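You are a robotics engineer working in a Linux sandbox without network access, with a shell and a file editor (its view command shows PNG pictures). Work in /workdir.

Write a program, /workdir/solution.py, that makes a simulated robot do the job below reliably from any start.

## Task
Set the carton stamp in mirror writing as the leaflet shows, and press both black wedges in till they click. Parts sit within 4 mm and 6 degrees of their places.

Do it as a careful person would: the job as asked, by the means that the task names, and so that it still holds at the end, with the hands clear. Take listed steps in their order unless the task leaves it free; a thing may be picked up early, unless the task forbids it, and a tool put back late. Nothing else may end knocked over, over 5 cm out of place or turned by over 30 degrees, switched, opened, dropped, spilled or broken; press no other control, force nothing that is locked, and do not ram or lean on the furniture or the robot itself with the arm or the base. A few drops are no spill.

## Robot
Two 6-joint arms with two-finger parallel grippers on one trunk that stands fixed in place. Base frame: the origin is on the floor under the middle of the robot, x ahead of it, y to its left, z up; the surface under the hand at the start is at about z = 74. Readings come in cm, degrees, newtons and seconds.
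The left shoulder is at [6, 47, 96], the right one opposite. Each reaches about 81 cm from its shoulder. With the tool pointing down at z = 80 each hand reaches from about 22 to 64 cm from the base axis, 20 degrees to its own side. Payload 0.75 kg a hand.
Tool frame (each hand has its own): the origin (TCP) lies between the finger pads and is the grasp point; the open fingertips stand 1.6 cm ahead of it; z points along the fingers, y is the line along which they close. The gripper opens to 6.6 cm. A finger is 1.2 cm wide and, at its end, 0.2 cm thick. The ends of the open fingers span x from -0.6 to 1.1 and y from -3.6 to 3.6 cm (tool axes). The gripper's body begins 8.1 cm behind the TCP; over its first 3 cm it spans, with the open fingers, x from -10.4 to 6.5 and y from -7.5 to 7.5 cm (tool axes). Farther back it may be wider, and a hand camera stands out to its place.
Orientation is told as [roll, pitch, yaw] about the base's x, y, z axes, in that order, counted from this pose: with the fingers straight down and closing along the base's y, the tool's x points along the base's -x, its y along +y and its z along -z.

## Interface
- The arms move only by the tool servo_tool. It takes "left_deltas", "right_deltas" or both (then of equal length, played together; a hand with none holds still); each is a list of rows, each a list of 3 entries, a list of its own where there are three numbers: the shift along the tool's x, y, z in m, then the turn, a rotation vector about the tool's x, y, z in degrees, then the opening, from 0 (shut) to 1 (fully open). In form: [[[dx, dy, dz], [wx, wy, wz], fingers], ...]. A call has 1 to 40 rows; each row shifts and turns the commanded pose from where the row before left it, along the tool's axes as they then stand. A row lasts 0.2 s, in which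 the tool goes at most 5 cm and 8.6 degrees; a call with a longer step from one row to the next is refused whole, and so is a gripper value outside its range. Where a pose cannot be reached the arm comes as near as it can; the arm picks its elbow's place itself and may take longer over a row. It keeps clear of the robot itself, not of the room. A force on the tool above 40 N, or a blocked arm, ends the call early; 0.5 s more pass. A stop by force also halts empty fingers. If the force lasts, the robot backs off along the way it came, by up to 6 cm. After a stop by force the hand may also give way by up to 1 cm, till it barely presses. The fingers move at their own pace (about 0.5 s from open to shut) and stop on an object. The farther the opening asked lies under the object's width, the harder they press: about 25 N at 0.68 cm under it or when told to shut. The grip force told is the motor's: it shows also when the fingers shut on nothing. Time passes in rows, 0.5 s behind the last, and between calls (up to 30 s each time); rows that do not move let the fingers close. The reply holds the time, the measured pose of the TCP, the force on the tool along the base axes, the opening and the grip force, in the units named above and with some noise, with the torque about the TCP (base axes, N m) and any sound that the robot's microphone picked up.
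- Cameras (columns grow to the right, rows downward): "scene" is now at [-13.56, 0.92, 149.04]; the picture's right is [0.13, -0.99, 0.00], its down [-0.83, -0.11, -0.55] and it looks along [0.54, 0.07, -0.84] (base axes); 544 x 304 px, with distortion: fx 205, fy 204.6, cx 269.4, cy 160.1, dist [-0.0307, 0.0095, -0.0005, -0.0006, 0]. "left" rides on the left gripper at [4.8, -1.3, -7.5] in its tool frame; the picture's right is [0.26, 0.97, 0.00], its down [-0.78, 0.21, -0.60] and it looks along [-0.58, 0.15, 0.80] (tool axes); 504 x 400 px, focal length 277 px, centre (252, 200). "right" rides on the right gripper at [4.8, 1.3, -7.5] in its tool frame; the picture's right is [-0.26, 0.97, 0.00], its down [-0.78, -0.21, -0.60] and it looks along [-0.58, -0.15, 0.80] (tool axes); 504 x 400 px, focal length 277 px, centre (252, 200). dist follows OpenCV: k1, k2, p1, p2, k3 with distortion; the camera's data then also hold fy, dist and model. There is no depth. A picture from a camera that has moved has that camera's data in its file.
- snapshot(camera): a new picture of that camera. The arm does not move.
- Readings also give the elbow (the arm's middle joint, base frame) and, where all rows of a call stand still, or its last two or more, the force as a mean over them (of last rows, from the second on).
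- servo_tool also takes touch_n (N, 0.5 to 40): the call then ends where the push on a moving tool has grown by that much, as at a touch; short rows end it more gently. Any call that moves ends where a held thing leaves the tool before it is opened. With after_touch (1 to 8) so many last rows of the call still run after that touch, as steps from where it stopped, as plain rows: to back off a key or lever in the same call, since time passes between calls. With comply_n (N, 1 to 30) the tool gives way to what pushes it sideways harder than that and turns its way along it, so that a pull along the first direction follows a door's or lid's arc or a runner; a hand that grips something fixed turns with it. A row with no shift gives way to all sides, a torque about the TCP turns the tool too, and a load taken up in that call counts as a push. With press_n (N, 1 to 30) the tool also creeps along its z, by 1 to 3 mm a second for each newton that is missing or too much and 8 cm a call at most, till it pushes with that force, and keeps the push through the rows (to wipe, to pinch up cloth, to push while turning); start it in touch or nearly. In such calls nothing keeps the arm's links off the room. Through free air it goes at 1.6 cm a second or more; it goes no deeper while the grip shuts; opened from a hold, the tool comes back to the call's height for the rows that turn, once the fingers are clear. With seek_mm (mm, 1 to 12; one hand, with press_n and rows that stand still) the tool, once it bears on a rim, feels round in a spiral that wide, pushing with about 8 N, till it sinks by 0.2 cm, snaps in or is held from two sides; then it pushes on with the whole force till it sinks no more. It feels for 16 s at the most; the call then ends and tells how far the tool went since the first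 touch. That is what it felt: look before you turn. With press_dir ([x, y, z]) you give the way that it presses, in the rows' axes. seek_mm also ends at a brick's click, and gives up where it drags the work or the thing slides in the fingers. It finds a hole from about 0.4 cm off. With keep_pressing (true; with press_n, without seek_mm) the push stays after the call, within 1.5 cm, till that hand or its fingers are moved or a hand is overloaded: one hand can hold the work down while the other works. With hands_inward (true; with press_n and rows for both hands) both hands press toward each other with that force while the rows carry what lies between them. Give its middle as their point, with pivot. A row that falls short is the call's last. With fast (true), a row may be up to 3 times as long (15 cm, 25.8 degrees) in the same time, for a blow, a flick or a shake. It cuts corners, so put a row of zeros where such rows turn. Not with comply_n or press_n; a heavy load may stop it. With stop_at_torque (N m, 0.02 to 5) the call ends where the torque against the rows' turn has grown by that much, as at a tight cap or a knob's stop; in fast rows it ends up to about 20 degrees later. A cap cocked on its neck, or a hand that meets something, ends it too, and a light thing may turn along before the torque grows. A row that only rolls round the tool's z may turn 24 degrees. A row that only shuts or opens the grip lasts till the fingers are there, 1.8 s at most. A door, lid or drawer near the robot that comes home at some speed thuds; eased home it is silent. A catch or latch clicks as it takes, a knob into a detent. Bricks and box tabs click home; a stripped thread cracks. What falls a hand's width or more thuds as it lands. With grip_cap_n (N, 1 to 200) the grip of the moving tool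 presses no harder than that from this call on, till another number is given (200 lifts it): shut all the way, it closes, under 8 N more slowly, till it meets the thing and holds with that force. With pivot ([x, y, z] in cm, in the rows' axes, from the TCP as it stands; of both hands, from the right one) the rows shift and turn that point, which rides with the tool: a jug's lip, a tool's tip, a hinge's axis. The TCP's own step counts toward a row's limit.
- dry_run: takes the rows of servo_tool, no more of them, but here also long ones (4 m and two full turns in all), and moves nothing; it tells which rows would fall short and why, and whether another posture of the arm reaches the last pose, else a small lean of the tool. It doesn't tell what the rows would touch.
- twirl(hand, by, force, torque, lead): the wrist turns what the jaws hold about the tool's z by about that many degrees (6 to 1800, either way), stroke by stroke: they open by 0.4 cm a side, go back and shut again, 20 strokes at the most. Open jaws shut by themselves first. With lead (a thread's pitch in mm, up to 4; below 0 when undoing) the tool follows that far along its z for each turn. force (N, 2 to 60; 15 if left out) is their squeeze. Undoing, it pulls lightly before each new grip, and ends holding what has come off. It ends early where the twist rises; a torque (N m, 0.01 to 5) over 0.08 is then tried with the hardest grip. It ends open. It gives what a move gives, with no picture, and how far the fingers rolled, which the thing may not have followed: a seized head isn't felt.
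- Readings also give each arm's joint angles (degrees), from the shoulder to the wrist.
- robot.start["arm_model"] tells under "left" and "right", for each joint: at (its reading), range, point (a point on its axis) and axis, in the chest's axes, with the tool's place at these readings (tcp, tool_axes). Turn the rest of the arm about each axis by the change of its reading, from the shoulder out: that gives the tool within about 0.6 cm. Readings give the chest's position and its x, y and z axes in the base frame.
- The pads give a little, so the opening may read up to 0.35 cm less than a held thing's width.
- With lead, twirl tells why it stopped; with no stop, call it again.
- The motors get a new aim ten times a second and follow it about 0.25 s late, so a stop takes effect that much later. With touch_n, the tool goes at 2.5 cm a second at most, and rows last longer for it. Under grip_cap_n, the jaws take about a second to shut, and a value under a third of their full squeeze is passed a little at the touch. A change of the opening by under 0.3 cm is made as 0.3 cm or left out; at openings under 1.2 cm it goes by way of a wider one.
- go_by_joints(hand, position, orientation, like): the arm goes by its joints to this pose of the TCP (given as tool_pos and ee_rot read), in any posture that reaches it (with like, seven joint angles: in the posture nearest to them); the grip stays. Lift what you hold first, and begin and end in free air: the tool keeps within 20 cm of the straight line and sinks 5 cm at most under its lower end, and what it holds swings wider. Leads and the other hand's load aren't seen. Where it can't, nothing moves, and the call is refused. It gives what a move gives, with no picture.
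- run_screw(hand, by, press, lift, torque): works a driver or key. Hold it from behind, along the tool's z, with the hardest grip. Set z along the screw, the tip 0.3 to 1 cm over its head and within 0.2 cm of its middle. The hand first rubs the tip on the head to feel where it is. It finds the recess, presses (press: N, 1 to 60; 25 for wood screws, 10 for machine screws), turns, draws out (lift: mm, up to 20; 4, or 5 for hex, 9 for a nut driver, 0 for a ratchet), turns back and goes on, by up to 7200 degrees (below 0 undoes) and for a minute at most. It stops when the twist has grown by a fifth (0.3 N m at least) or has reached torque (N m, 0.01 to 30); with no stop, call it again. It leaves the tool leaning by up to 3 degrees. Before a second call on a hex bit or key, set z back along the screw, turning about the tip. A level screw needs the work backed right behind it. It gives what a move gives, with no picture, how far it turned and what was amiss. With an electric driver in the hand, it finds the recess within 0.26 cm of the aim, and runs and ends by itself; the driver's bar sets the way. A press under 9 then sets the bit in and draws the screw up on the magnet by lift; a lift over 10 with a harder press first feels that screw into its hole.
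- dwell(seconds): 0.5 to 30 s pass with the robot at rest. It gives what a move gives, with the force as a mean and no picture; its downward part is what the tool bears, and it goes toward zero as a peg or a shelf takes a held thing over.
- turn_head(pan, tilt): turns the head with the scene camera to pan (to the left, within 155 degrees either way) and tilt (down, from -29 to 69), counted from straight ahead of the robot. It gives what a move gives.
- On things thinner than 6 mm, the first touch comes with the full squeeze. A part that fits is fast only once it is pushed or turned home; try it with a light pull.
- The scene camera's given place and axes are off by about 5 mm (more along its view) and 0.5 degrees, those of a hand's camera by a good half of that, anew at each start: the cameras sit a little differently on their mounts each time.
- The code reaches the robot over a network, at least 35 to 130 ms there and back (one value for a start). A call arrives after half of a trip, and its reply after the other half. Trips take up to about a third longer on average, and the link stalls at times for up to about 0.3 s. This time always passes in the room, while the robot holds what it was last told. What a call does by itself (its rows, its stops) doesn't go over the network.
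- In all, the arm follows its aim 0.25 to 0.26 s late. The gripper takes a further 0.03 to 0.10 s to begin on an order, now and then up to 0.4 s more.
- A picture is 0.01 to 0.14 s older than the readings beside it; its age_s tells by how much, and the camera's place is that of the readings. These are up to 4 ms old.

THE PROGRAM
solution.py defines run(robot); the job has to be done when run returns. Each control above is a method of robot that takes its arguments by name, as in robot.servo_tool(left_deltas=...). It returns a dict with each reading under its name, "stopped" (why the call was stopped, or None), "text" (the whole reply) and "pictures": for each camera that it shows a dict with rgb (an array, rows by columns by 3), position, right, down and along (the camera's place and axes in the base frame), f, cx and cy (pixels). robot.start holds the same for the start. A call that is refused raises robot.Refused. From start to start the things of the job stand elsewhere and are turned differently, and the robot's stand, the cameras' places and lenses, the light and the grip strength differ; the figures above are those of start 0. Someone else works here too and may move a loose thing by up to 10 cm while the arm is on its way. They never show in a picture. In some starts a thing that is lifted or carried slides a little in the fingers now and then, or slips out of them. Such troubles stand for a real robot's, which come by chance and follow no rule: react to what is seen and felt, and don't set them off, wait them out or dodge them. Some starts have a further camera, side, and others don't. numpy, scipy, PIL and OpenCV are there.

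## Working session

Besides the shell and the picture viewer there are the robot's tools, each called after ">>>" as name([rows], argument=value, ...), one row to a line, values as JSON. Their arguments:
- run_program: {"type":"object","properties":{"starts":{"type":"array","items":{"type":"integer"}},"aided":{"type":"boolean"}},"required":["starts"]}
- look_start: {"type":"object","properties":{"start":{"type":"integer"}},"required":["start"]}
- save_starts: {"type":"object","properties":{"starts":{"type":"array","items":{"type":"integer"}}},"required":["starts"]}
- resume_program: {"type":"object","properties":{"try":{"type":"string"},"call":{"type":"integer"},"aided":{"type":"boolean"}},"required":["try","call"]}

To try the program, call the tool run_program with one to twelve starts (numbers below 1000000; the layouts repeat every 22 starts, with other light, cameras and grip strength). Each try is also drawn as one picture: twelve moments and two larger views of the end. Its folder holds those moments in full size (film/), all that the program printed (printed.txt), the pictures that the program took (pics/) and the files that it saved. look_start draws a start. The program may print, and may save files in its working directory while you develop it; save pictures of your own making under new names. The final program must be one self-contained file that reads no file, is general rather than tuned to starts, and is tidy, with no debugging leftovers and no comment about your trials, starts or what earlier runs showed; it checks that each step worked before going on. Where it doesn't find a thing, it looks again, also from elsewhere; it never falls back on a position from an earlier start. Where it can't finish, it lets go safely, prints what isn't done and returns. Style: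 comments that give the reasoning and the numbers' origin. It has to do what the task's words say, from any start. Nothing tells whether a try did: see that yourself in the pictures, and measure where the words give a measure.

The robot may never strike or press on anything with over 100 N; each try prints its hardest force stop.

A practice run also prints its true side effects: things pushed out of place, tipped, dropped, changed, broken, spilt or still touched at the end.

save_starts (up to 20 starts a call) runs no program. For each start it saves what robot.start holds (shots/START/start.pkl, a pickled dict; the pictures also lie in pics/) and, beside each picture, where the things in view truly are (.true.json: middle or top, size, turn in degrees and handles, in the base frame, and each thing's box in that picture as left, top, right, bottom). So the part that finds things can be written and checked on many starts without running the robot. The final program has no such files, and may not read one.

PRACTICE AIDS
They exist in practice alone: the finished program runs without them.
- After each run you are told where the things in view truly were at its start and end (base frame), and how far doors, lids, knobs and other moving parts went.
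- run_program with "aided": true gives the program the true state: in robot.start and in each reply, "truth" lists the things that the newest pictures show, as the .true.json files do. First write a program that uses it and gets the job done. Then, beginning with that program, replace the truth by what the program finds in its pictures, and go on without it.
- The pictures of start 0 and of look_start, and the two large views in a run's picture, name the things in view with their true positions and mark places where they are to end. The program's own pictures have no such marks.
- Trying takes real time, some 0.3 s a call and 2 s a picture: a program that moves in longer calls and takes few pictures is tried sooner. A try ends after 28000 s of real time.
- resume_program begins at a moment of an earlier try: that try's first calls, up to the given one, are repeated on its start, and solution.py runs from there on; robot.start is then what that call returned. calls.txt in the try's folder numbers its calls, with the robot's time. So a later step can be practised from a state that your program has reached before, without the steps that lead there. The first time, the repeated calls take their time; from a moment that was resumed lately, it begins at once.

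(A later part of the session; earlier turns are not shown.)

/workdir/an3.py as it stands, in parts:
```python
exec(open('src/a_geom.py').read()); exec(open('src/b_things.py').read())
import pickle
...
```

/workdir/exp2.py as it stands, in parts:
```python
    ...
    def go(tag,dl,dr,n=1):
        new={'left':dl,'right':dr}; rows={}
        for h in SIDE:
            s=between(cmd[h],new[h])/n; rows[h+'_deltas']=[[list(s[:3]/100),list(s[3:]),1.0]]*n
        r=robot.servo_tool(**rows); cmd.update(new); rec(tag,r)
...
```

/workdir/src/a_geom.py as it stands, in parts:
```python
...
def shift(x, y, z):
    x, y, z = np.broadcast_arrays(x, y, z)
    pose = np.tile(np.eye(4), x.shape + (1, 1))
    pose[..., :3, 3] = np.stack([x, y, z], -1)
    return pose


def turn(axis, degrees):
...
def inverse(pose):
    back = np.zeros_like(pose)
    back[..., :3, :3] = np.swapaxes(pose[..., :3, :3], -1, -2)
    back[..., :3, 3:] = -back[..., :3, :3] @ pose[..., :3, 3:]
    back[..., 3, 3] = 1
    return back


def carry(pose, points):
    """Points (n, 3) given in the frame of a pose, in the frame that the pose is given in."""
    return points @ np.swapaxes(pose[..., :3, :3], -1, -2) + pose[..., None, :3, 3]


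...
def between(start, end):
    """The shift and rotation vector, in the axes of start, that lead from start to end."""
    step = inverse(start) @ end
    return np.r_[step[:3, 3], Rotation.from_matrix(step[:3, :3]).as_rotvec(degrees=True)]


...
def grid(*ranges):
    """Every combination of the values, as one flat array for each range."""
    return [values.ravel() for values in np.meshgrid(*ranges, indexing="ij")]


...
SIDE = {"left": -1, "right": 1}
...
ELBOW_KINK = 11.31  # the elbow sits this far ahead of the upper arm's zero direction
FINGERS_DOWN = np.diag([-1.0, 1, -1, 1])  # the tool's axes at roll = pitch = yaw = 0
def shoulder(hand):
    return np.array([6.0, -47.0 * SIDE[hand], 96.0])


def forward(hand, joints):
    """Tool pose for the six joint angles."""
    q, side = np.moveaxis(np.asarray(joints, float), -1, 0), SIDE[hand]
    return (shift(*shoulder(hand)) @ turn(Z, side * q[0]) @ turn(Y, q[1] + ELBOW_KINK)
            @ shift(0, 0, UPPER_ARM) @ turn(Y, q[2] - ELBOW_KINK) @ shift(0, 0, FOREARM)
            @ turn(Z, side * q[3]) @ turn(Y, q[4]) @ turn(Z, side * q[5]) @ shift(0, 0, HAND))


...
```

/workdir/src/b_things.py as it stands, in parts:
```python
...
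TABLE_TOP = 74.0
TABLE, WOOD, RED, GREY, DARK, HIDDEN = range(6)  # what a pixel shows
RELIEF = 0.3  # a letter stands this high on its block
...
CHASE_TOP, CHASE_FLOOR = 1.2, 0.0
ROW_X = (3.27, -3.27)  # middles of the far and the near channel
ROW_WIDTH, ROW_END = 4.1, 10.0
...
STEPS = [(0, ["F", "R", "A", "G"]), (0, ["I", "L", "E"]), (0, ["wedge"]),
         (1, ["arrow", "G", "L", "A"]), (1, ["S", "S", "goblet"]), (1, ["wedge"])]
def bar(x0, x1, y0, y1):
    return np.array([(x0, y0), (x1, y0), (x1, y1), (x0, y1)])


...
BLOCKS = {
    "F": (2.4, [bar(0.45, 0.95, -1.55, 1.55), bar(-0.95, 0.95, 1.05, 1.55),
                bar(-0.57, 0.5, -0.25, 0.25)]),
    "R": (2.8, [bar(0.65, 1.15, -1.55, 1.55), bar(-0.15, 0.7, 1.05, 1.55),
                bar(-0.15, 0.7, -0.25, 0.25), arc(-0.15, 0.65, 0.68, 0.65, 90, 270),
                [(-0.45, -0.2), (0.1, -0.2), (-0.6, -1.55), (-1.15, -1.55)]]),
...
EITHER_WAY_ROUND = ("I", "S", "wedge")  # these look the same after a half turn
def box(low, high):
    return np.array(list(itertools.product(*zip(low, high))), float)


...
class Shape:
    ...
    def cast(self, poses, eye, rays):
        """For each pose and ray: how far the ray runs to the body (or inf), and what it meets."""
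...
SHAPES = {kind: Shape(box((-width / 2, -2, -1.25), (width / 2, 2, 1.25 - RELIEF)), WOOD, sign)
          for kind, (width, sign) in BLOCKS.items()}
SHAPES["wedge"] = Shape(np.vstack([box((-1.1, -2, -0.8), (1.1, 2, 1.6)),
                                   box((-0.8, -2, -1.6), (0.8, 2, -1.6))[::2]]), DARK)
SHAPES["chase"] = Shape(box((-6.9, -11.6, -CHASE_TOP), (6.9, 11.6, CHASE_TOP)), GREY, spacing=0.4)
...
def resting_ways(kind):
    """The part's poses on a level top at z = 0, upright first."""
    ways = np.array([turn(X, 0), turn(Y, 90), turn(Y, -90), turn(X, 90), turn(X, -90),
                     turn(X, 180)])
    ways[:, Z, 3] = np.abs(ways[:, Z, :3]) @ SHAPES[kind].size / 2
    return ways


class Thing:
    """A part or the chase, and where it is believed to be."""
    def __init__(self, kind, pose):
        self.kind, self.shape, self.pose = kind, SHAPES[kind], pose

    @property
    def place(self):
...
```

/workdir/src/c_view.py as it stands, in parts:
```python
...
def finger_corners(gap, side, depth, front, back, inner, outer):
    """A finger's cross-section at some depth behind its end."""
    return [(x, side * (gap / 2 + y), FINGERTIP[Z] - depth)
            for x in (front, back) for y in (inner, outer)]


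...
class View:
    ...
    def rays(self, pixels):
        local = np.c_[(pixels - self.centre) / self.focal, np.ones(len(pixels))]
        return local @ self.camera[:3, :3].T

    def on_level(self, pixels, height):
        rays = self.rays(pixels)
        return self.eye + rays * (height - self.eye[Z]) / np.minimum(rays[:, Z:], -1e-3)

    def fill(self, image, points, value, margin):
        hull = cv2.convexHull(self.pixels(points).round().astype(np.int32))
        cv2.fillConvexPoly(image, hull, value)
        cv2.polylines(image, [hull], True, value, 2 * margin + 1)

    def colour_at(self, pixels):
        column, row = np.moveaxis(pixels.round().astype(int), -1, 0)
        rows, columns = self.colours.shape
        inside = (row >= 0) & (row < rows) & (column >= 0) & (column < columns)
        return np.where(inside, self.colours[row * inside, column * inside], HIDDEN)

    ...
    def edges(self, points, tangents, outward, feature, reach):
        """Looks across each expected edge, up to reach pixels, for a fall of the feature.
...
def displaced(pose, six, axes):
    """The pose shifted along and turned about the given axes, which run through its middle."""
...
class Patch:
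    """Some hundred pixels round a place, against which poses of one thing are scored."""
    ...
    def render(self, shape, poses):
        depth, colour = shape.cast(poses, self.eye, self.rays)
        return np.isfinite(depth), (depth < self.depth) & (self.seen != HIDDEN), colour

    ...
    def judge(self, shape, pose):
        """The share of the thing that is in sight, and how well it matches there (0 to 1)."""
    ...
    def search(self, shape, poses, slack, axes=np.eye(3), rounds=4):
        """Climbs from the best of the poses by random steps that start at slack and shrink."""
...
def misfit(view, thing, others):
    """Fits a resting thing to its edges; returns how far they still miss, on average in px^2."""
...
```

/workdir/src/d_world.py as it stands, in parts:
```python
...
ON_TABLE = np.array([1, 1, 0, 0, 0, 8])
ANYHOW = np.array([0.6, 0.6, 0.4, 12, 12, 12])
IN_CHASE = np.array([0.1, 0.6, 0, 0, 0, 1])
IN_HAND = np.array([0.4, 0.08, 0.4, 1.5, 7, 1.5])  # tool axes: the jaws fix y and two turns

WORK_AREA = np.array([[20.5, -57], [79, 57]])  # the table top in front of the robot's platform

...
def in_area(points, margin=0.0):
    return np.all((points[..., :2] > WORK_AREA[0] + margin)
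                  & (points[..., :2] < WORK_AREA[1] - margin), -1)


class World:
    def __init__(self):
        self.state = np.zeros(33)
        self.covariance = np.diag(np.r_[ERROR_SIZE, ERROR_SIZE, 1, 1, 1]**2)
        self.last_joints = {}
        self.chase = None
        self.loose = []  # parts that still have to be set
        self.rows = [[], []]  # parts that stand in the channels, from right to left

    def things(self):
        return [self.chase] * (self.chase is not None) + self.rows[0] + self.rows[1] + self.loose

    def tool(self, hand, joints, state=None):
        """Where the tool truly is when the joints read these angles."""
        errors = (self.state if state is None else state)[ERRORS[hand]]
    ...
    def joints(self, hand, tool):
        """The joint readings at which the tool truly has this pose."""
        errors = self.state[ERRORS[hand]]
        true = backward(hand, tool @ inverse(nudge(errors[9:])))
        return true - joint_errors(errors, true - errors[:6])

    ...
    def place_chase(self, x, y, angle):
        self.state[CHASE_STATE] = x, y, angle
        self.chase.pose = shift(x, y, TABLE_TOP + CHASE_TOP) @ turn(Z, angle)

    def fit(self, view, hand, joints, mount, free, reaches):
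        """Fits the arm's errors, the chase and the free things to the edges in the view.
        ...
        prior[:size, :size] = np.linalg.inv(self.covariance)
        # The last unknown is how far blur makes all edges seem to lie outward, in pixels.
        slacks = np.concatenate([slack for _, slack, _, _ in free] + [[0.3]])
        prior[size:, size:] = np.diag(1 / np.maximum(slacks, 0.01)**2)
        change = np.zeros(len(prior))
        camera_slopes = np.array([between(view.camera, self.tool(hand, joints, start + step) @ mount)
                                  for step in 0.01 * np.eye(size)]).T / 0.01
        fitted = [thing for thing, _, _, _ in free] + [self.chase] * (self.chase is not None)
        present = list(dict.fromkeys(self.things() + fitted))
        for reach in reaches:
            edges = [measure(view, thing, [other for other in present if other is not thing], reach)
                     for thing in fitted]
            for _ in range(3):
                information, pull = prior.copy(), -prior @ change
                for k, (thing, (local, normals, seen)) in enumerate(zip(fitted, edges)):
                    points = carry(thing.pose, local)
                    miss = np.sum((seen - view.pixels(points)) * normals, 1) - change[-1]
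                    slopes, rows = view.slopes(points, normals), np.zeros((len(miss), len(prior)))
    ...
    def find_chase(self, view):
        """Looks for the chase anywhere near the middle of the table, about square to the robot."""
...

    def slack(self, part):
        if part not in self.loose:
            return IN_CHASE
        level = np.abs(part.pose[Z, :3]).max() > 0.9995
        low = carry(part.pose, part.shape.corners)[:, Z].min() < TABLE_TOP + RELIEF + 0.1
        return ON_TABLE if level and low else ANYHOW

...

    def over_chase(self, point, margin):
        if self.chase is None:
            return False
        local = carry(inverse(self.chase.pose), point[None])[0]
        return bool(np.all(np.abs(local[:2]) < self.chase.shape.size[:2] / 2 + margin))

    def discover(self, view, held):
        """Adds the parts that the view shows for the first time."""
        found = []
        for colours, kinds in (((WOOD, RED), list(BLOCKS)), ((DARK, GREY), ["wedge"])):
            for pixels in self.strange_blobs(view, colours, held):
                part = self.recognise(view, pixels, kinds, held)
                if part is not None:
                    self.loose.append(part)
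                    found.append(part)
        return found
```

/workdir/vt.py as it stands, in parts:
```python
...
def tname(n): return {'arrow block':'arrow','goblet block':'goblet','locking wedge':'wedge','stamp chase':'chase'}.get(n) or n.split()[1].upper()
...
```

```bash
cd /workdir; cat > an1.py <<'EOF'
exec(open('src/a_geom.py').read())
import pickle
np.set_printoptions(precision=3,suppress=True,linewidth=170)
def jac(h,q):
    T=forward(h,q); return np.array([np.r_[T[:3,:3]@b[:3]/100,np.radians(T[:3,:3]@b[3:])] for b in (between(T,forward(h,q+d)) for d in np.eye(6)*.01)]).T/np.radians(.01)
def loads(q):
    upper=np.sin(np.radians(q[:,1]+ELBOW_KINK)); fore=np.sin(np.radians(q[:,1]+q[:,2])); hand=forward('left',q*[0,1,1,1,1,0])[:,0,2]
    return upper,fore,hand
for h in SIDE:
  A=[];B=[];Q=[];D=[];K=[]
  for s in (1,2,3):
    L=pickle.load(open(f'runs/007_start{s}/log.pkl','rb'))
    for k,l in enumerate(L):
        r=l['r']; q=l['q'][h]; A.append(l['cmd'][h]-q); B.append(jac(h,q).T@np.r_[r[h+'_wrist_force'],r[h+'_ft_torque']]); Q.append(q); D.append(np.sign(l['cmd'][h]-L[k-1]['cmd'][h]) if k else 0*q); K.append(k%8)
  A,B,Q,D,K=map(np.array,(A,B,Q,D,K)); u,f,hd=loads(Q)
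  for j in range(6):
    M=np.c_[B[:,j],np.ones(len(A)),u,f,hd]; c=np.linalg.lstsq(M,A[:,j],rcond=None)[0]
    m=np.isin(K,(2,3,4,5,6)); M2=np.c_[np.ones(len(A)),u,hd,D[:,j],D[:,j]*u][m]; c2=np.linalg.lstsq(M2,A[m,j],rcond=None)[0]
    print(h,j+1,'deg per Nm',c[0].round(3),'K',(57.3/c[0]).round(0),'rest',c[1:],'res',np.std(M@c-A[:,j]).round(2),'| lead model',c2,np.std(M2@c2-A[m,j]).round(2))
EOF
python3 an1.py
```

```text
left 1 deg per Nm -0.037 K -1542.0 rest [-0.207 -0.054  0.237 -0.13 ] res 0.18 | lead model [-0.046  0.048 -0.068  0.22  -0.109] 0.1
left 2 deg per Nm -0.371 K -154.0 rest [-0.441 -0.024 -0.658 -0.394] res 0.9 | lead model [-0.568 -1.237 -0.381  0.74   0.711] 0.17
left 3 deg per Nm -0.108 K -529.0 rest [-0.242 -0.254  0.023 -0.027] res 0.26 | lead model [-0.183 -0.411 -0.063  0.577 -0.369] 0.25
left 4 deg per Nm -0.082 K -702.0 rest [ 0.142  0.205 -0.335 -0.018] res 0.25 | lead model [-0.049  0.038 -0.064  0.233 -0.078] 0.18
left 5 deg per Nm 0.04 K 1444.0 rest [ 0.445  0.349 -0.686 -0.264] res 0.27 | lead model [-0.04   0.22  -0.077  0.263 -0.113] 0.22
left 6 deg per Nm -2.576 K -22.0 rest [ 0.335  0.218 -0.484  0.013] res 0.24 | lead model [-0.023  0.109 -0.042  0.14  -0.005] 0.2
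right 1 deg per Nm -0.068 K -848.0 rest [-0.765 -0.4    1.115  0.059] res 0.2 | lead model [ 0.019 -0.054 -0.001  0.141  0.053] 0.14
right 2 deg per Nm -0.248 K -231.0 rest [ 1.028  0.527 -2.821  0.022] res 0.97 | lead model [-0.595 -1.282  0.113  0.801  0.598] 0.17
right 3 deg per Nm -0.11 K -519.0 rest [-0.082 -0.031 -0.131 -0.331] res 0.31 | lead model [-0.215 -0.006 -0.254  0.502 -0.207] 0.25
right 4 deg per Nm -0.026 K -2177.0 rest [ 0.761  0.3   -1.027 -0.122] res 0.28 | lead model [ 0.064 -0.063 -0.068  0.171  0.043] 0.21
right 5 deg per Nm 0.004 K 14706.0 rest [ 1.024  0.536 -1.604 -0.308] res 0.31 | lead model [-0.091  0.051 -0.074  0.263 -0.067] 0.24
right 6 deg per Nm -2.42 K -24.0 rest [-0.386 -0.39   0.652 -0.086] res 0.28 | lead model [ 0.034 -0.123 -0.092  0.051  0.19 ] 0.24
```

```bash
cd /workdir; python3 - <<'EOF'
s=open('src/b_things.py').read()
s=s.replace('''box((-1.1, -2, -0.8), (1.1, 2, 1.6)),
                                   box((-0.8, -2, -1.6), (0.8, 2, -1.6))[::2]''','''box((-1.1, -2, -0.75), (1.1, 2, 1.6)),
                                   box((-0.75, -2, -1.6), (0.75, 2, -1.6))[::2]''')
s=s.replace('''        self.kind, self.shape, self.pose = kind, SHAPES[kind], pose

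''','''        self.kind, self.pose = kind, pose
        self.read_from = np.inf  # from how near a block's sign was read
        self.sureness = 0.0  # by how much a wedge's pose has beaten the other ways that it may lie

    @property
    def shape(self):
        return SHAPES[self.kind]

''')
open('src/b_things.py','w').write(s)

s=open('src/d_world.py').read()
a=s.index('    def slack(self, part):')
s=s[:a]+'''    def over_chase(self, point, margin):
        if self.chase is None:
            return False
        local = carry(inverse(self.chase.pose), point[None])[0]
        return bool(np.all(np.abs(local[:2]) < self.chase.shape.size[:2] / 2 + margin))

    def slack(self, part):
        if part not in self.loose:
            return IN_CHASE
        level = np.abs(part.pose[Z, :3]).max() > 0.9995
        low = carry(part.pose, part.shape.corners)[:, Z].min() < TABLE_TOP + RELIEF + 0.1
        return ON_TABLE if level and low else ANYHOW

    def track_held(self, view, axes):
        """Finds the held part in the jaws, where it may have slid."""
        part = self.held
        for spread in (1, 2.5):
            patch = self.patch(view, part, 0.8 * spread, 1200)
            pose, _ = patch.search(part.shape, part.pose[None], IN_HAND * spread / 1.5, axes, 6)
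            shown, match = patch.judge(part.shape, pose)
            if shown > 0.2 and match > 0.75:
                part.pose = pose
                return True
        return False

    def track(self, view):
        """Finds the known parts again, and forgets loose ones that are plainly not there."""
        found = []
        for part in self.rows[0] + self.rows[1] + self.loose:
            distance = np.linalg.norm(part.place - view.eye)
            corners = view.pixels(carry(part.pose, part.shape.corners))
            if distance > FAR or np.mean(view.colour_at(corners) != HIDDEN) < 0.25:
                continue
            patch = self.patch(view, part, 1.0)
            pose, _ = patch.search(part.shape, part.pose[None], self.slack(part) / 2)
            shown, match = patch.judge(part.shape, pose)
            if shown > 0.45 and match > 0.7:
                part.pose = pose
                found.append(part)
                if part in self.loose and shown > 0.95:
                    self.read_again(view, patch, part, distance)
            elif part in self.loose:
                shown, match = patch.judge(part.shape, part.pose)
                if shown > 0.6 and match < 0.65:
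                    self.loose.remove(part)
        return found

    def read_again(self, view, patch, part, distance):
        """A nearer look may correct which block this is, or which way a wedge lies."""
        if part.kind == "wedge":
            self.weigh_wedge(view, part)
        elif distance < 0.75 * part.read_from and self.slack(part) is ON_TABLE:
            pixels = patch.pixels[patch.render(part.shape, part.pose[None])[1][0]]
            again = self.recognise(view, pixels, list(BLOCKS), part)
            if again is not None:
                part.kind, part.pose, part.read_from = again.kind, again.pose, distance

    def weigh_wedge(self, view, part):
        """Only its chamfers tell a wedge's foot, so each way it may lie is fitted to the edges."""
        if self.slack(part) is not ON_TABLE:
            return
        others = [other for other in self.things() if other is not part]
        patch, trials = self.patch(view, part, 1.0), []
        angles = np.arange(0, 180, 7.5)
        for way in resting_ways("wedge")[[0, 1, 3, 5]]:
            poses = shift(*part.place[:2], TABLE_TOP) @ turn(Z, angles) @ way
            gains = patch.gain(part.shape, poses)
            best = np.argmax(gains)
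            second = np.argmax(np.where(np.abs(np.sin(np.radians(angles - angles[best]))) > 0.5,
                                        gains, -np.inf))
            halves = (0,) if abs(way[Z, Z]) > 0.5 else (0, 180)
            for k, half in itertools.product((best, second), halves):
                trial = Thing("wedge", displaced(poses[k], [0, 0, 0, 0, 0, half], np.eye(3))[0])
                trials.append((misfit(view, trial, others), trial.pose))

        def alike(one, other):
            return one[:3, Z] @ other[:3, Z] > 0.9 and abs(one[:3, Y] @ other[:3, Y]) > 0.9

        least, pose = min(trials, key=lambda trial: trial[0])
        lead = (min(miss for miss, other in trials if not alike(pose, other)) - least) / (least + 0.1)
        self.dbg = (round(least, 2), round(lead, 2), alike(pose, part.pose))
        if alike(pose, part.pose):
            part.pose, part.sureness = pose, part.sureness + lead
        else:
            if lead > part.sureness:
                part.pose = pose
            part.sureness = abs(part.sureness - lead)

    def strange_blobs(self, view, colours):
        """Pixel lists of the patches of these colours that no known thing accounts for."""
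        mask = np.isin(view.colours, colours)
        if DARK in colours and self.chase is not None:
            # Over the chase, only the darkest pixels can be told from it.
            over = np.zeros(mask.shape, np.uint8)
            view.fill(over, carry(self.chase.pose, self.chase.shape.corners), 1, 3)
            mask &= (over == 0) | (view.colours == DARK)
        mask = mask.astype(np.uint8)
        for thing in self.things():
            if thing is not self.chase:
                view.fill(mask, carry(thing.pose, thing.shape.corners), 0, 2)
        mask = cv2.morphologyEx(mask, cv2.MORPH_OPEN, np.ones((5, 5), np.uint8))
        count, index = cv2.connectedComponents(mask)
        for label in range(1, count):
            pixels = np.argwhere(index == label)[:, ::-1].astype(float)
            place = view.on_level(pixels.mean(0)[None], TABLE_TOP + 1.1)[0]
            area = len(pixels) * ((place - view.eye) @ view.camera[:3, Z] / view.focal)**2
            cut_off = np.mean(view.colour_at(pixels[::5] + bar(-3, 3, -3, 3)[:, None]) == HIDDEN)
            if (in_area(place) and np.linalg.norm(place - view.eye) < FAR and 2.5 < area < 50
                    and cut_off < 0.02):
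                yield pixels

    def recognise(self, view, pixels, kinds, instead=None):
        """The part that explains a blob, if one of these kinds does."""
        middle = pixels.mean(0)[None]
        place = view.on_level(middle, TABLE_TOP + 1.1)[0]
        on_chase = self.over_chase(view.on_level(middle, TABLE_TOP + 3)[0], 1.5)
        patch = Patch(view, place + box((-2.9, -2.9, -1.2), (2.9, 2.9, 2.5 + 2 * on_chase)),
                      [thing for thing in self.things() if thing is not instead], 1100)
        # Most parts rest as they were laid out. Only if that fails are the other faces tried,
        # and on the chase, where a fallen part may lie askew, other heights and tilts.
        attempts = [([1] if kinds == ["wedge"] else [0], [0], ON_TABLE / 4),
                    (range(6), [0], ON_TABLE / 4)]
        if on_chase:
            attempts.append((range(6), [1.2, 2.4, 3.7], ANYHOW / 1.5))
        best = None
        for faces, heights, slack in attempts:
            starts = []
            for kind, face, height in itertools.product(kinds, faces, heights):
                way = resting_ways(kind)[face]
                x, y, _ = view.on_level(middle, TABLE_TOP + height + way[Z, 3] - 0.1)[0]
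                poses = shift(x, y, TABLE_TOP + height) @ turn(Z, np.arange(0, 360, 10)) @ way
                gains = patch.gain(SHAPES[kind], poses)
                starts += [(gains[k], kind, poses[k]) for k in np.argsort(-gains)[:2]]
            for _, kind, pose in sorted(starts, key=lambda start: -start[0])[:5 + len(faces)]:
                pose, gain = patch.search(SHAPES[kind], pose[None], slack, rounds=5)
                if best is None or gain > best[0]:
                    best = gain, kind, pose
            _, kind, pose = best
            shown, match = patch.judge(SHAPES[kind], pose)
            depth, _ = SHAPES[kind].cast(pose[None], view.eye, view.rays(pixels[::3]))
            if shown > 0.7 and match > 0.78 and np.isfinite(depth).mean() > 0.85:
                return Thing(kind, pose)
        return None

    def count(self, kind):
        """How many more parts of this kind are known than the leaflet asks for."""
        return (sum(thing.kind == kind for thing in self.things())
                - sum(kinds.count(kind) for _, kinds in STEPS))

    def discover(self, view):
        """Adds the parts that the view shows for the first time, as long as any is missing."""
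        found = []
        for colours, kinds in (((WOOD, RED), list(BLOCKS)), ((DARK, GREY), ["wedge"])):
            if all(self.count(kind) >= 0 for kind in kinds):
                continue
            for pixels in self.strange_blobs(view, colours):
                part = self.recognise(view, pixels, kinds)
                if part is not None:
                    part.read_from = np.linalg.norm(part.place - view.eye)
                    self.loose.append(part)
                    found.append(part)
                    if part.kind == "wedge":
                        self.weigh_wedge(view, part)
        return found

    def take_in(self, view, hand, joints, mount):
        """Updates everything from one picture. Returns the parts that were seen in it."""
        tool = view.camera @ inverse(mount)
        free = []
        if self.held is not None and self.track_held(view, tool[:3, :3]):
            free.append((self.held, 2 * IN_HAND, tool[:3, :3], True))
        if self.chase is None:
            self.find_chase(view)
        if self.chase is not None:
            # The chase alone first sets the camera right; its edges count in the fit below.
            covariance = self.covariance
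            self.fit(view, hand, joints, mount, free, (12, 6))
            self.covariance = covariance
        parts = self.track(view) + self.discover(view)
        free += [(part, 2 * self.slack(part), np.eye(3), False) for part in parts]
        self.fit(view, hand, joints, mount, free, (6, 3, 2))
        return [part for part, _, _, _ in free]

'''
s=s.replace('''        self.rows = [[], []]  # parts that stand in the channels, from right to left

    def things(self):
        return [self.chase] * (self.chase is not None) + self.rows[0] + self.rows[1] + self.loose
''','''        self.rows = [[], []]  # parts that stand in the channels, from right to left
        self.held = None

    def things(self):
        things = [self.chase, self.held] + self.rows[0] + self.rows[1] + self.loose
        return [thing for thing in things if thing is not None]
''')
s=s.replace('''        present = list(dict.fromkeys(self.things() + fitted))
''','''        present = self.things()
''')
s=s.replace('''WORK_AREA =''','''FAR = 48  # beyond this distance a letter's strokes are under 3 px wide
WORK_AREA =''')
open('src/d_world.py','w').write(s)
EOF
cat > src/e_plan.py <<'EOF'

# ---------------------------------------------------------------------------------------------
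# Planning. Poses of a hand are rated by how near they come to the joints' ends and to a height
# map of the table; a part that cannot go straight into the chase is set down and taken anew.
# ---------------------------------------------------------------------------------------------
FULL_GAP = 6.6

# Joint ranges with a margin for friction and error; the wrist's bend also keeps clear of zero,
# where its two rolls line up. Within SOFT of an end, a pose starts to cost.
JOINT_LOW = np.array([-120, -60, 21, -165, 10, -168])
JOINT_HIGH = np.array([120, 68.3, 160, 165, 121, 168])
SOFT = np.array([10, 6, 10, 40, 18, 25])

# Corners of the gripper's rail, of the hand camera, of the housing opposite it and of the wrist.
BODY = np.array([(x, y, -8.1) for x in (-3.5, 3.5) for y in (-7.5, -3.7, 0, 3.7, 7.5)]
                + [(x, y, z) for x, z in ((6.7, -7.8), (-10.5, -9.5), (-11.5, -11.6), (-7.5, -9))
                   for y in (-2.4, 0, 2.4)]
                + [(x, y, -20) for x in (-4, 4) for y in (-4, 4)])


def finger_points(gap):
    return np.array([corner for side in (-1, 1) for depth in (0, 0.6, 1.2, 2, 3, 4.5, 6)
                     for corner in finger_corners(gap, side, depth, 0.82 + 0.25 * depth,
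                                                  -0.13 - 0.35 * depth, 0, 0.32 + 0.45 * depth)])


def leaning(azimuth, lean):
    """The tool leaning from straight down toward an azimuth, with its camera on the upper side."""
    return turn(Z, azimuth) @ turn(Y, -np.asarray(lean)) @ turn(Z, 180) @ FINGERS_DOWN


def raised(pose, height):
    return shift(0, 0, height) @ pose


def strain(joints):
    room = np.nan_to_num(np.minimum(joints - JOINT_LOW, JOINT_HIGH - joints), nan=-1) / SOFT
    return np.where(room.min(-1) < 0, np.inf, np.sum(np.clip(1 - room, 0, 1)**2, -1))


class Heights:
    """How high things stand over each cell of the table, as it is and grown by 1 cm."""

    CELL, CORNER = 0.2, np.array([-10, -90])

    def __init__(self, world, without=()):
        self.exact = np.full((550, 900), TABLE_TOP, np.float32)
        # The robot's platform, and the leaflet that leans back behind the chase.
        self.draw(box((-10, -90, 0), (19.5, 90, 0)), 84)
        middle = 0 if world.chase is None else world.chase.place[Y]
        for x in np.arange(72.5, 86):
            self.draw(box((x, middle - 21, 0), (100, middle + 21, 0)), TABLE_TOP + 2.2 * (x - 71.5))
        if world.chase is not None:
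            pose = world.chase.pose
            self.draw(carry(pose, world.chase.shape.corners), pose[Z, 3] + CHASE_TOP)
            for x in ROW_X:
                self.draw(carry(pose, box((x - 1.9, -ROW_END + 0.1, 0), (x + 1.9, ROW_END - 0.1, 0))),
                          pose[Z, 3] + CHASE_FLOOR)
        parts = [carry(part.pose, box(-part.shape.size / 2, part.shape.size / 2))
                 for part in world.rows[0] + world.rows[1] + world.loose if part not in without]
        for corners in sorted(parts, key=lambda corners: corners[:, Z].max()):
            self.draw(corners, corners[:, Z].max())
        self.grown = cv2.dilate(self.exact, cv2.getStructuringElement(cv2.MORPH_ELLIPSE, (11, 11)))

    def cells(self, points):
        return np.clip((points[..., :2] - self.CORNER) / self.CELL + 0.5, 0, [549, 899]).astype(int)

    def draw(self, corners, height):
        hull = cv2.convexHull(self.cells(corners)[:, ::-1].astype(np.int32))
        cv2.fillConvexPoly(self.exact, hull, float(height))

    def clearance(self, poses, points, grown=True):
        """The least height of the points, carried by each pose, over what lies under them."""
        points = carry(poses, points)
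        cells = self.cells(points)
        under = (self.grown if grown else self.exact)[cells[..., X], cells[..., Y]]
        return np.min(points[..., Z] - under, -1)


def rate(world, hand, tools, heights, gap):
    """A cost for each tool pose: inf where the arm cannot go, or where the hand would touch."""
    cost = np.full(tools.shape[:-2], np.inf)
    down = tools[..., Z, Z] < -0.4
    cost[down] = strain(world.joints(hand, tools[down]))
    good = np.isfinite(cost)
    body = heights.clearance(tools[good], BODY)
    fingers = heights.clearance(tools[good], finger_points(gap), grown=False)
    crowded = heights.clearance(tools[good], finger_points(gap)) < 0
    cost[good] += np.where((body < 0.9) | (fingers < 0.1), np.inf,
                           np.clip(2.5 - body, 0, 2)**2 / 2 + 0.5 * crowded)
    return cost


def grasps(kind):
    """All grips of a part, as tool poses in the part's frame, and the width that each one spans.

    The jaws close across its width or its length, and come from any side in steps of 5 degrees.
    The fingertips go to its middle: that is level with the rim when a block stands in its
    channel. Across a wedge they stay higher, to clear the block beside it.
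    """
    azimuth, lean = grid([90, -90, 0, 180], np.arange(-180, 180, 5))
    across = np.abs(azimuth) == 90
    height = np.where(across, 0.7, 0) if kind == "wedge" else np.full(len(lean), -0.1)
    return (shift(0, 0, height) @ leaning(azimuth, lean) @ shift(*-FINGERTIP),
            np.where(across, SHAPES[kind].size[X], SHAPES[kind].size[Y]))


def open_for(width):
    """The gap with which a part is approached."""
    return min(width + 2.0, FULL_GAP)


def rate_grasps(world, hand, kind, poses, heights, wanted=None):
    """Costs (pose, grasp) of taking a part from these poses, or of setting it down there."""
    tools, widths = grasps(kind)
    cost = np.full((len(poses), len(tools)), np.inf)
    for width in np.unique(widths):
        columns = np.flatnonzero((widths == width) & (True if wanted is None else wanted))
        # The fingers have to come from above, with the jaws about level.
        rows, kept = np.nonzero((poses[:, Z, :3] @ tools[columns, :3, Z].T < -0.5)
                                & (np.abs(poses[:, Z, :3] @ tools[columns, :3, Y].T) < 0.6))
        placed = poses[rows] @ tools[columns[kept]]
        # The camera sees best from straight above, where a lean of 35 degrees puts it.
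        sidelong = np.degrees(np.arccos(np.clip(placed[:, Z, :3] @ [0.57, 0, -0.82], -1, 1)))
        cost[rows, columns[kept]] = rate(world, hand, placed, heights, open_for(width)) + sidelong / 80
    return cost


def loading_poses(world, kind, row):
    """Poses of a part standing in the free left end of its channel, and their costs.

    Tipping it toward the left shoulder lengthens the reach. That is harmless, as it turns in the
    plane of the channel and falls level when let go.
    """
    size = SHAPES[kind].size
    if kind == "wedge":
        places, tips = [ROW_END - 1.2], [0, 2, 4]
    else:
        # Each finger needs room beside the block: 0.9 cm at the wall, and 1.5 cm at the taller
        # block on its right. More room at the wall lets the push that follows begin lower.
        last = world.rows[row][-1] if world.rows[row] else None
        face = -ROW_END if last is None else left_face(world, last)
        places = [y for y in ROW_END - size[X] / 2 - np.array([2.7, 2.1, 1.5, 0.9])
                  if y - size[X] / 2 - face > 1.8] or [ROW_END - size[X] / 2 - 0.9]
        tips = [0, 3, 6, 9, 12]
    y, tip, half = grid(places, tips, [0, 180] if kind in EITHER_WAY_ROUND else [0])
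    height = CHASE_FLOOR + size[Z] / 2 + size[X] / 2 * np.sin(np.radians(tip))
    return (shift(ROW_X[row], y, height + (0.7 if kind == "wedge" else 0)) @ turn(X, -tip)
            @ turn(Z, half - 90), tip / 12 + (y - min(places)) / 4)


def left_face(world, part):
    """Where along its channel a part ends, in the chase's y."""
    return (inverse(world.chase.pose) @ part.pose)[Y, 3] + part.shape.size[X] / 2


def rate_loading(world, tools, heights):
    """Costs of tool poses over the chase: jaws along the row, with the camera looking down."""
    cost = np.full(tools.shape[:-2], np.inf)
    local = inverse(world.chase.pose) @ tools
    lean = np.degrees(np.arctan2(local[..., X, Z], -local[..., Z, Z]))
    good = (local[..., Y, Y] < -0.9) & (lean > 15) & (lean < 48)
    body = heights.clearance(tools[good], BODY)
    cost[good] = (2 * strain(world.joints("left", tools[good])) + np.abs(lean[good] - 32) / 15
                  + np.where(body < 0.9, np.inf, np.clip(2.5 - body, 0, 2)**2 / 2))
    return cost


def free_spots(heights, count):
    """Places on the table with nothing near, in the region that both hands reach well."""
    x, y = grid(np.arange(26, 50, 1.0), np.arange(-24, 45, 1.0))
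    room = cv2.distanceTransform((heights.exact <= TABLE_TOP).astype(np.uint8), cv2.DIST_L2, 5)
    room = room[tuple(heights.cells(np.c_[x, y]).T)] * heights.CELL
    cost = np.clip(7 - room, 0, 7)**2 / 6 + np.hypot((x - 36) / 20, (y - 10) / 40)
    spots = []
    for k in np.argsort(cost):
        if room[k] > 3.6 and all(np.hypot(x[k] - a, y[k] - b) > 4 for a, b, _ in spots):
            spots.append((x[k], y[k], cost[k]))
    return np.array(spots[:count])


def table_poses(kind, heights, faces=range(6)):
    """Poses in which a part may be set down, and their costs."""
    spots, ways = free_spots(heights, 20), resting_ways(kind)
    spot, angle, face = grid(range(len(spots)), np.arange(0, 360, 15), faces)
    return (shift(spots[spot, 0], spots[spot, 1], TABLE_TOP) @ turn(Z, angle) @ ways[face],
            spots[spot, 2] + 2.0 * (ways[face, Z, Z] < -0.5))


class Move:
    """A part's next move: the hand, its pose for the grip, and where the part is then to go."""

    def __init__(self, cost, part, hand, grip, askew, width, goal):
        self.cost, self.part, self.hand, self.width = cost, part, hand, width
        self.grip = grip  # the tool in the part's frame, once the jaws have squared the part
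        self.askew = askew  # a turn of the tool about the part's middle before they have
        self.goal = goal  # a pose on the table, or None for the chase

    def tool(self):
        middle = shift(*self.part.place)
        return middle @ self.askew @ inverse(middle) @ self.part.pose @ self.grip


def plan(world, part, row):
    """The first move of the cheapest chain of grips that ends with the part in its channel."""
    heights = Heights(world, [part])
    tools, widths = grasps(part.kind)
    # A part at the end of the reach may be taken with the jaws turned or tipped a little.
    spin, tip, side = grid([0, -10, 10, -20, 20], [0, 8], [0, 1])
    toward = np.array([np.degrees(np.arctan2(*(part.place - shoulder(hand))[1::-1]))
                       for hand in SIDE])[side]
    askew = turn(Z, toward) @ turn(Y, -tip) @ turn(Z, spin - toward)
    middle = shift(*part.place)
    here = np.array([rate_grasps(world, hand, part.kind, middle @ askew[side == k]
                                 @ inverse(middle) @ part.pose, heights)
                     + (np.abs(spin) / 7 + tip / 5)[side == k, None] for k, hand in enumerate(SIDE)])
    seats, seat_cost = loading_poses(world, part.kind, row)
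    value = np.full((2, len(tools)), np.inf)
    value[0] = np.min(rate_loading(world, (world.chase.pose @ seats)[:, None] @ tools, heights)
                      + seat_cost[:, None], 0)
    square = np.where(np.arange(here.shape[1])[:, None] == 0, 0, np.inf)
    total, goals = here + square + value[:, None], None
    poses, pose_cost = table_poses(part.kind, heights)
    for _ in range(4):
        if total.min() < (3.5 if goals is None else np.inf):
            break
        # One more regrasp: the best table poses for the grips so far, and the grips that lead
        # to those poses.
        onward = pose_cost + np.min([rate_grasps(world, hand, part.kind, poses, heights,
                                                 np.isfinite(value[k])) + value[k]
                                     for k, hand in enumerate(SIDE)], (0, 2))
        best = np.flatnonzero(np.isfinite(onward))
        best = best[np.random.default_rng(0).permutation(len(best))[:700]]
        if len(best) == 0:
            break
        setting = np.array([rate_grasps(world, hand, part.kind, poses[best], heights)
                            + onward[best, None] for hand in SIDE]) + 1.0
        value = setting.min(1)
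        if total.min() < (here + value[:, None]).min():
            break
        total, goals = here + value[:, None], poses[best][setting.argmin(1)]
    k, way, grasp = np.unravel_index(np.argmin(total), total.shape)
    if not np.isfinite(total.min()):
        return None
    return Move(total.min(), part, list(SIDE)[k], tools[grasp], askew[side == k][way],
                widths[grasp], None if goals is None else goals[k, grasp])

EOF
cat > an7.py <<'EOF'
exec(open('vt.py').read()); exec(compile(open('src/e_plan.py').read(),'e_plan','exec'))
def layout(s):
    T={(t['name'],tuple(t['centre'])):t for f in ('left','right','scene','side') for t in (json.load(open(f'shots/{s}/pics/000_{f}.true.json'))['things'] if __import__('os').path.exists(f'shots/{s}/pics/000_{f}.true.json') else [])}
    W=World()
    for t in T.values():
        k=tname(t['name']); x,y,z=t['centre']
        if k=='chase': W.chase=Thing(k,None); W.place_chase(x,y,0)
        else: W.loose.append(Thing(k,shift(x,y,74)@turn(Z,t['yaw'])@resting_ways(k)[int(k=='wedge')]))
    if W.chase is None: W.chase=Thing('chase',None); W.place_chase(54,-5,0); print('no chase',end=' ')
    return W
for s in map(int,sys.argv[1:]):
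    W=layout(s); t0=time.time(); out=[]; n=0
    for row,kinds in STEPS:
        for k in kinds:
            o=''
            for it in range(5):
                c=[p for p in W.loose if p.kind==k]
                ms=[m for m in (plan(W,p,row) for p in c) if m]
                if not ms:
                    o+='X'+str([p.place[:2].round().tolist() for p in c]); 
                    if not c: W.loose.append(Thing(k,shift(30,0,75))); c=W.loose[-1:]
                    p=c[0]; break
                m=min(ms,key=lambda m:m.cost); p=m.part; T=m.tool(); n+=1
                sk=between(np.eye(4),m.askew)[3:]
                o+=f"{m.hand[0]}{np.degrees(np.arccos(-T[2,2]))*np.sign(T[2,0]):.0f}"+(f"~{sk[2]:.0f}/{np.hypot(*sk[:2]):.0f}" if abs(sk).max()>1 else '')+(f"({m.cost:.0f})" if m.cost>7 else '')
                if m.goal is None: break
                p.pose=m.goal
            W.loose.remove(p); y=-10+sum(q.shape.size[0] for q in W.rows[row])+p.shape.size[0]/2
            p.pose=W.chase.pose@shift(ROW_X[row],y,p.shape.size[2]/2)@turn(Z,-90); W.rows[row].append(p); out.append(k[:2]+':'+o)
    print(s,'y',W.chase.place[1],n,'%.0fs'%(time.time()-t0),*out,flush=True)
EOF
timeout 570 python3 an7.py 0 1 2 3
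```

```text
no chase 0 y -5.0 24 8s F:l35 R:l30 A:l35l35 G:l30 I:l35 L:l35 E:r35l35 we:r40l35 ar:l30 G:r35l30 L:l35l30 A:l35~10/0l30 S:l30 S:l30 go:r30l30 we:r40~10/0l30
1 y 5.0 25 8s F:l30l30 R:l30 A:l35l30 G:l30 I:l-45l30 L:l30 E:r30l30 we:r40l30 ar:r37~10/8l30 G:X[] L:l20 A:r35l30 S:l30 S:r35l30 go:r40~20/0l30 we:r30~0/8l30
no chase 2 y -5.0 24 21s F:l35 R:l35 A:l35 G:r35l35 I:l30l35 L:l35 E:r30l35 we:r30l40l35 ar:l30 G:l25 L:l35 A:r35l30 S:l30 S:r35l30 go:X[[62.0, -12.0]] we:r30l40l30
no chase 3 y -5.0 21 22s F:l35 R:l20 A:r30l35 G:l35 I:l30 L:l30 E:l20 we:r40l35 ar:l30 G:r35l30 L:l35l30 A:r35l30 S:l30 S:r25l30 go:l30 we:X[[67.0, -16.0]]
```

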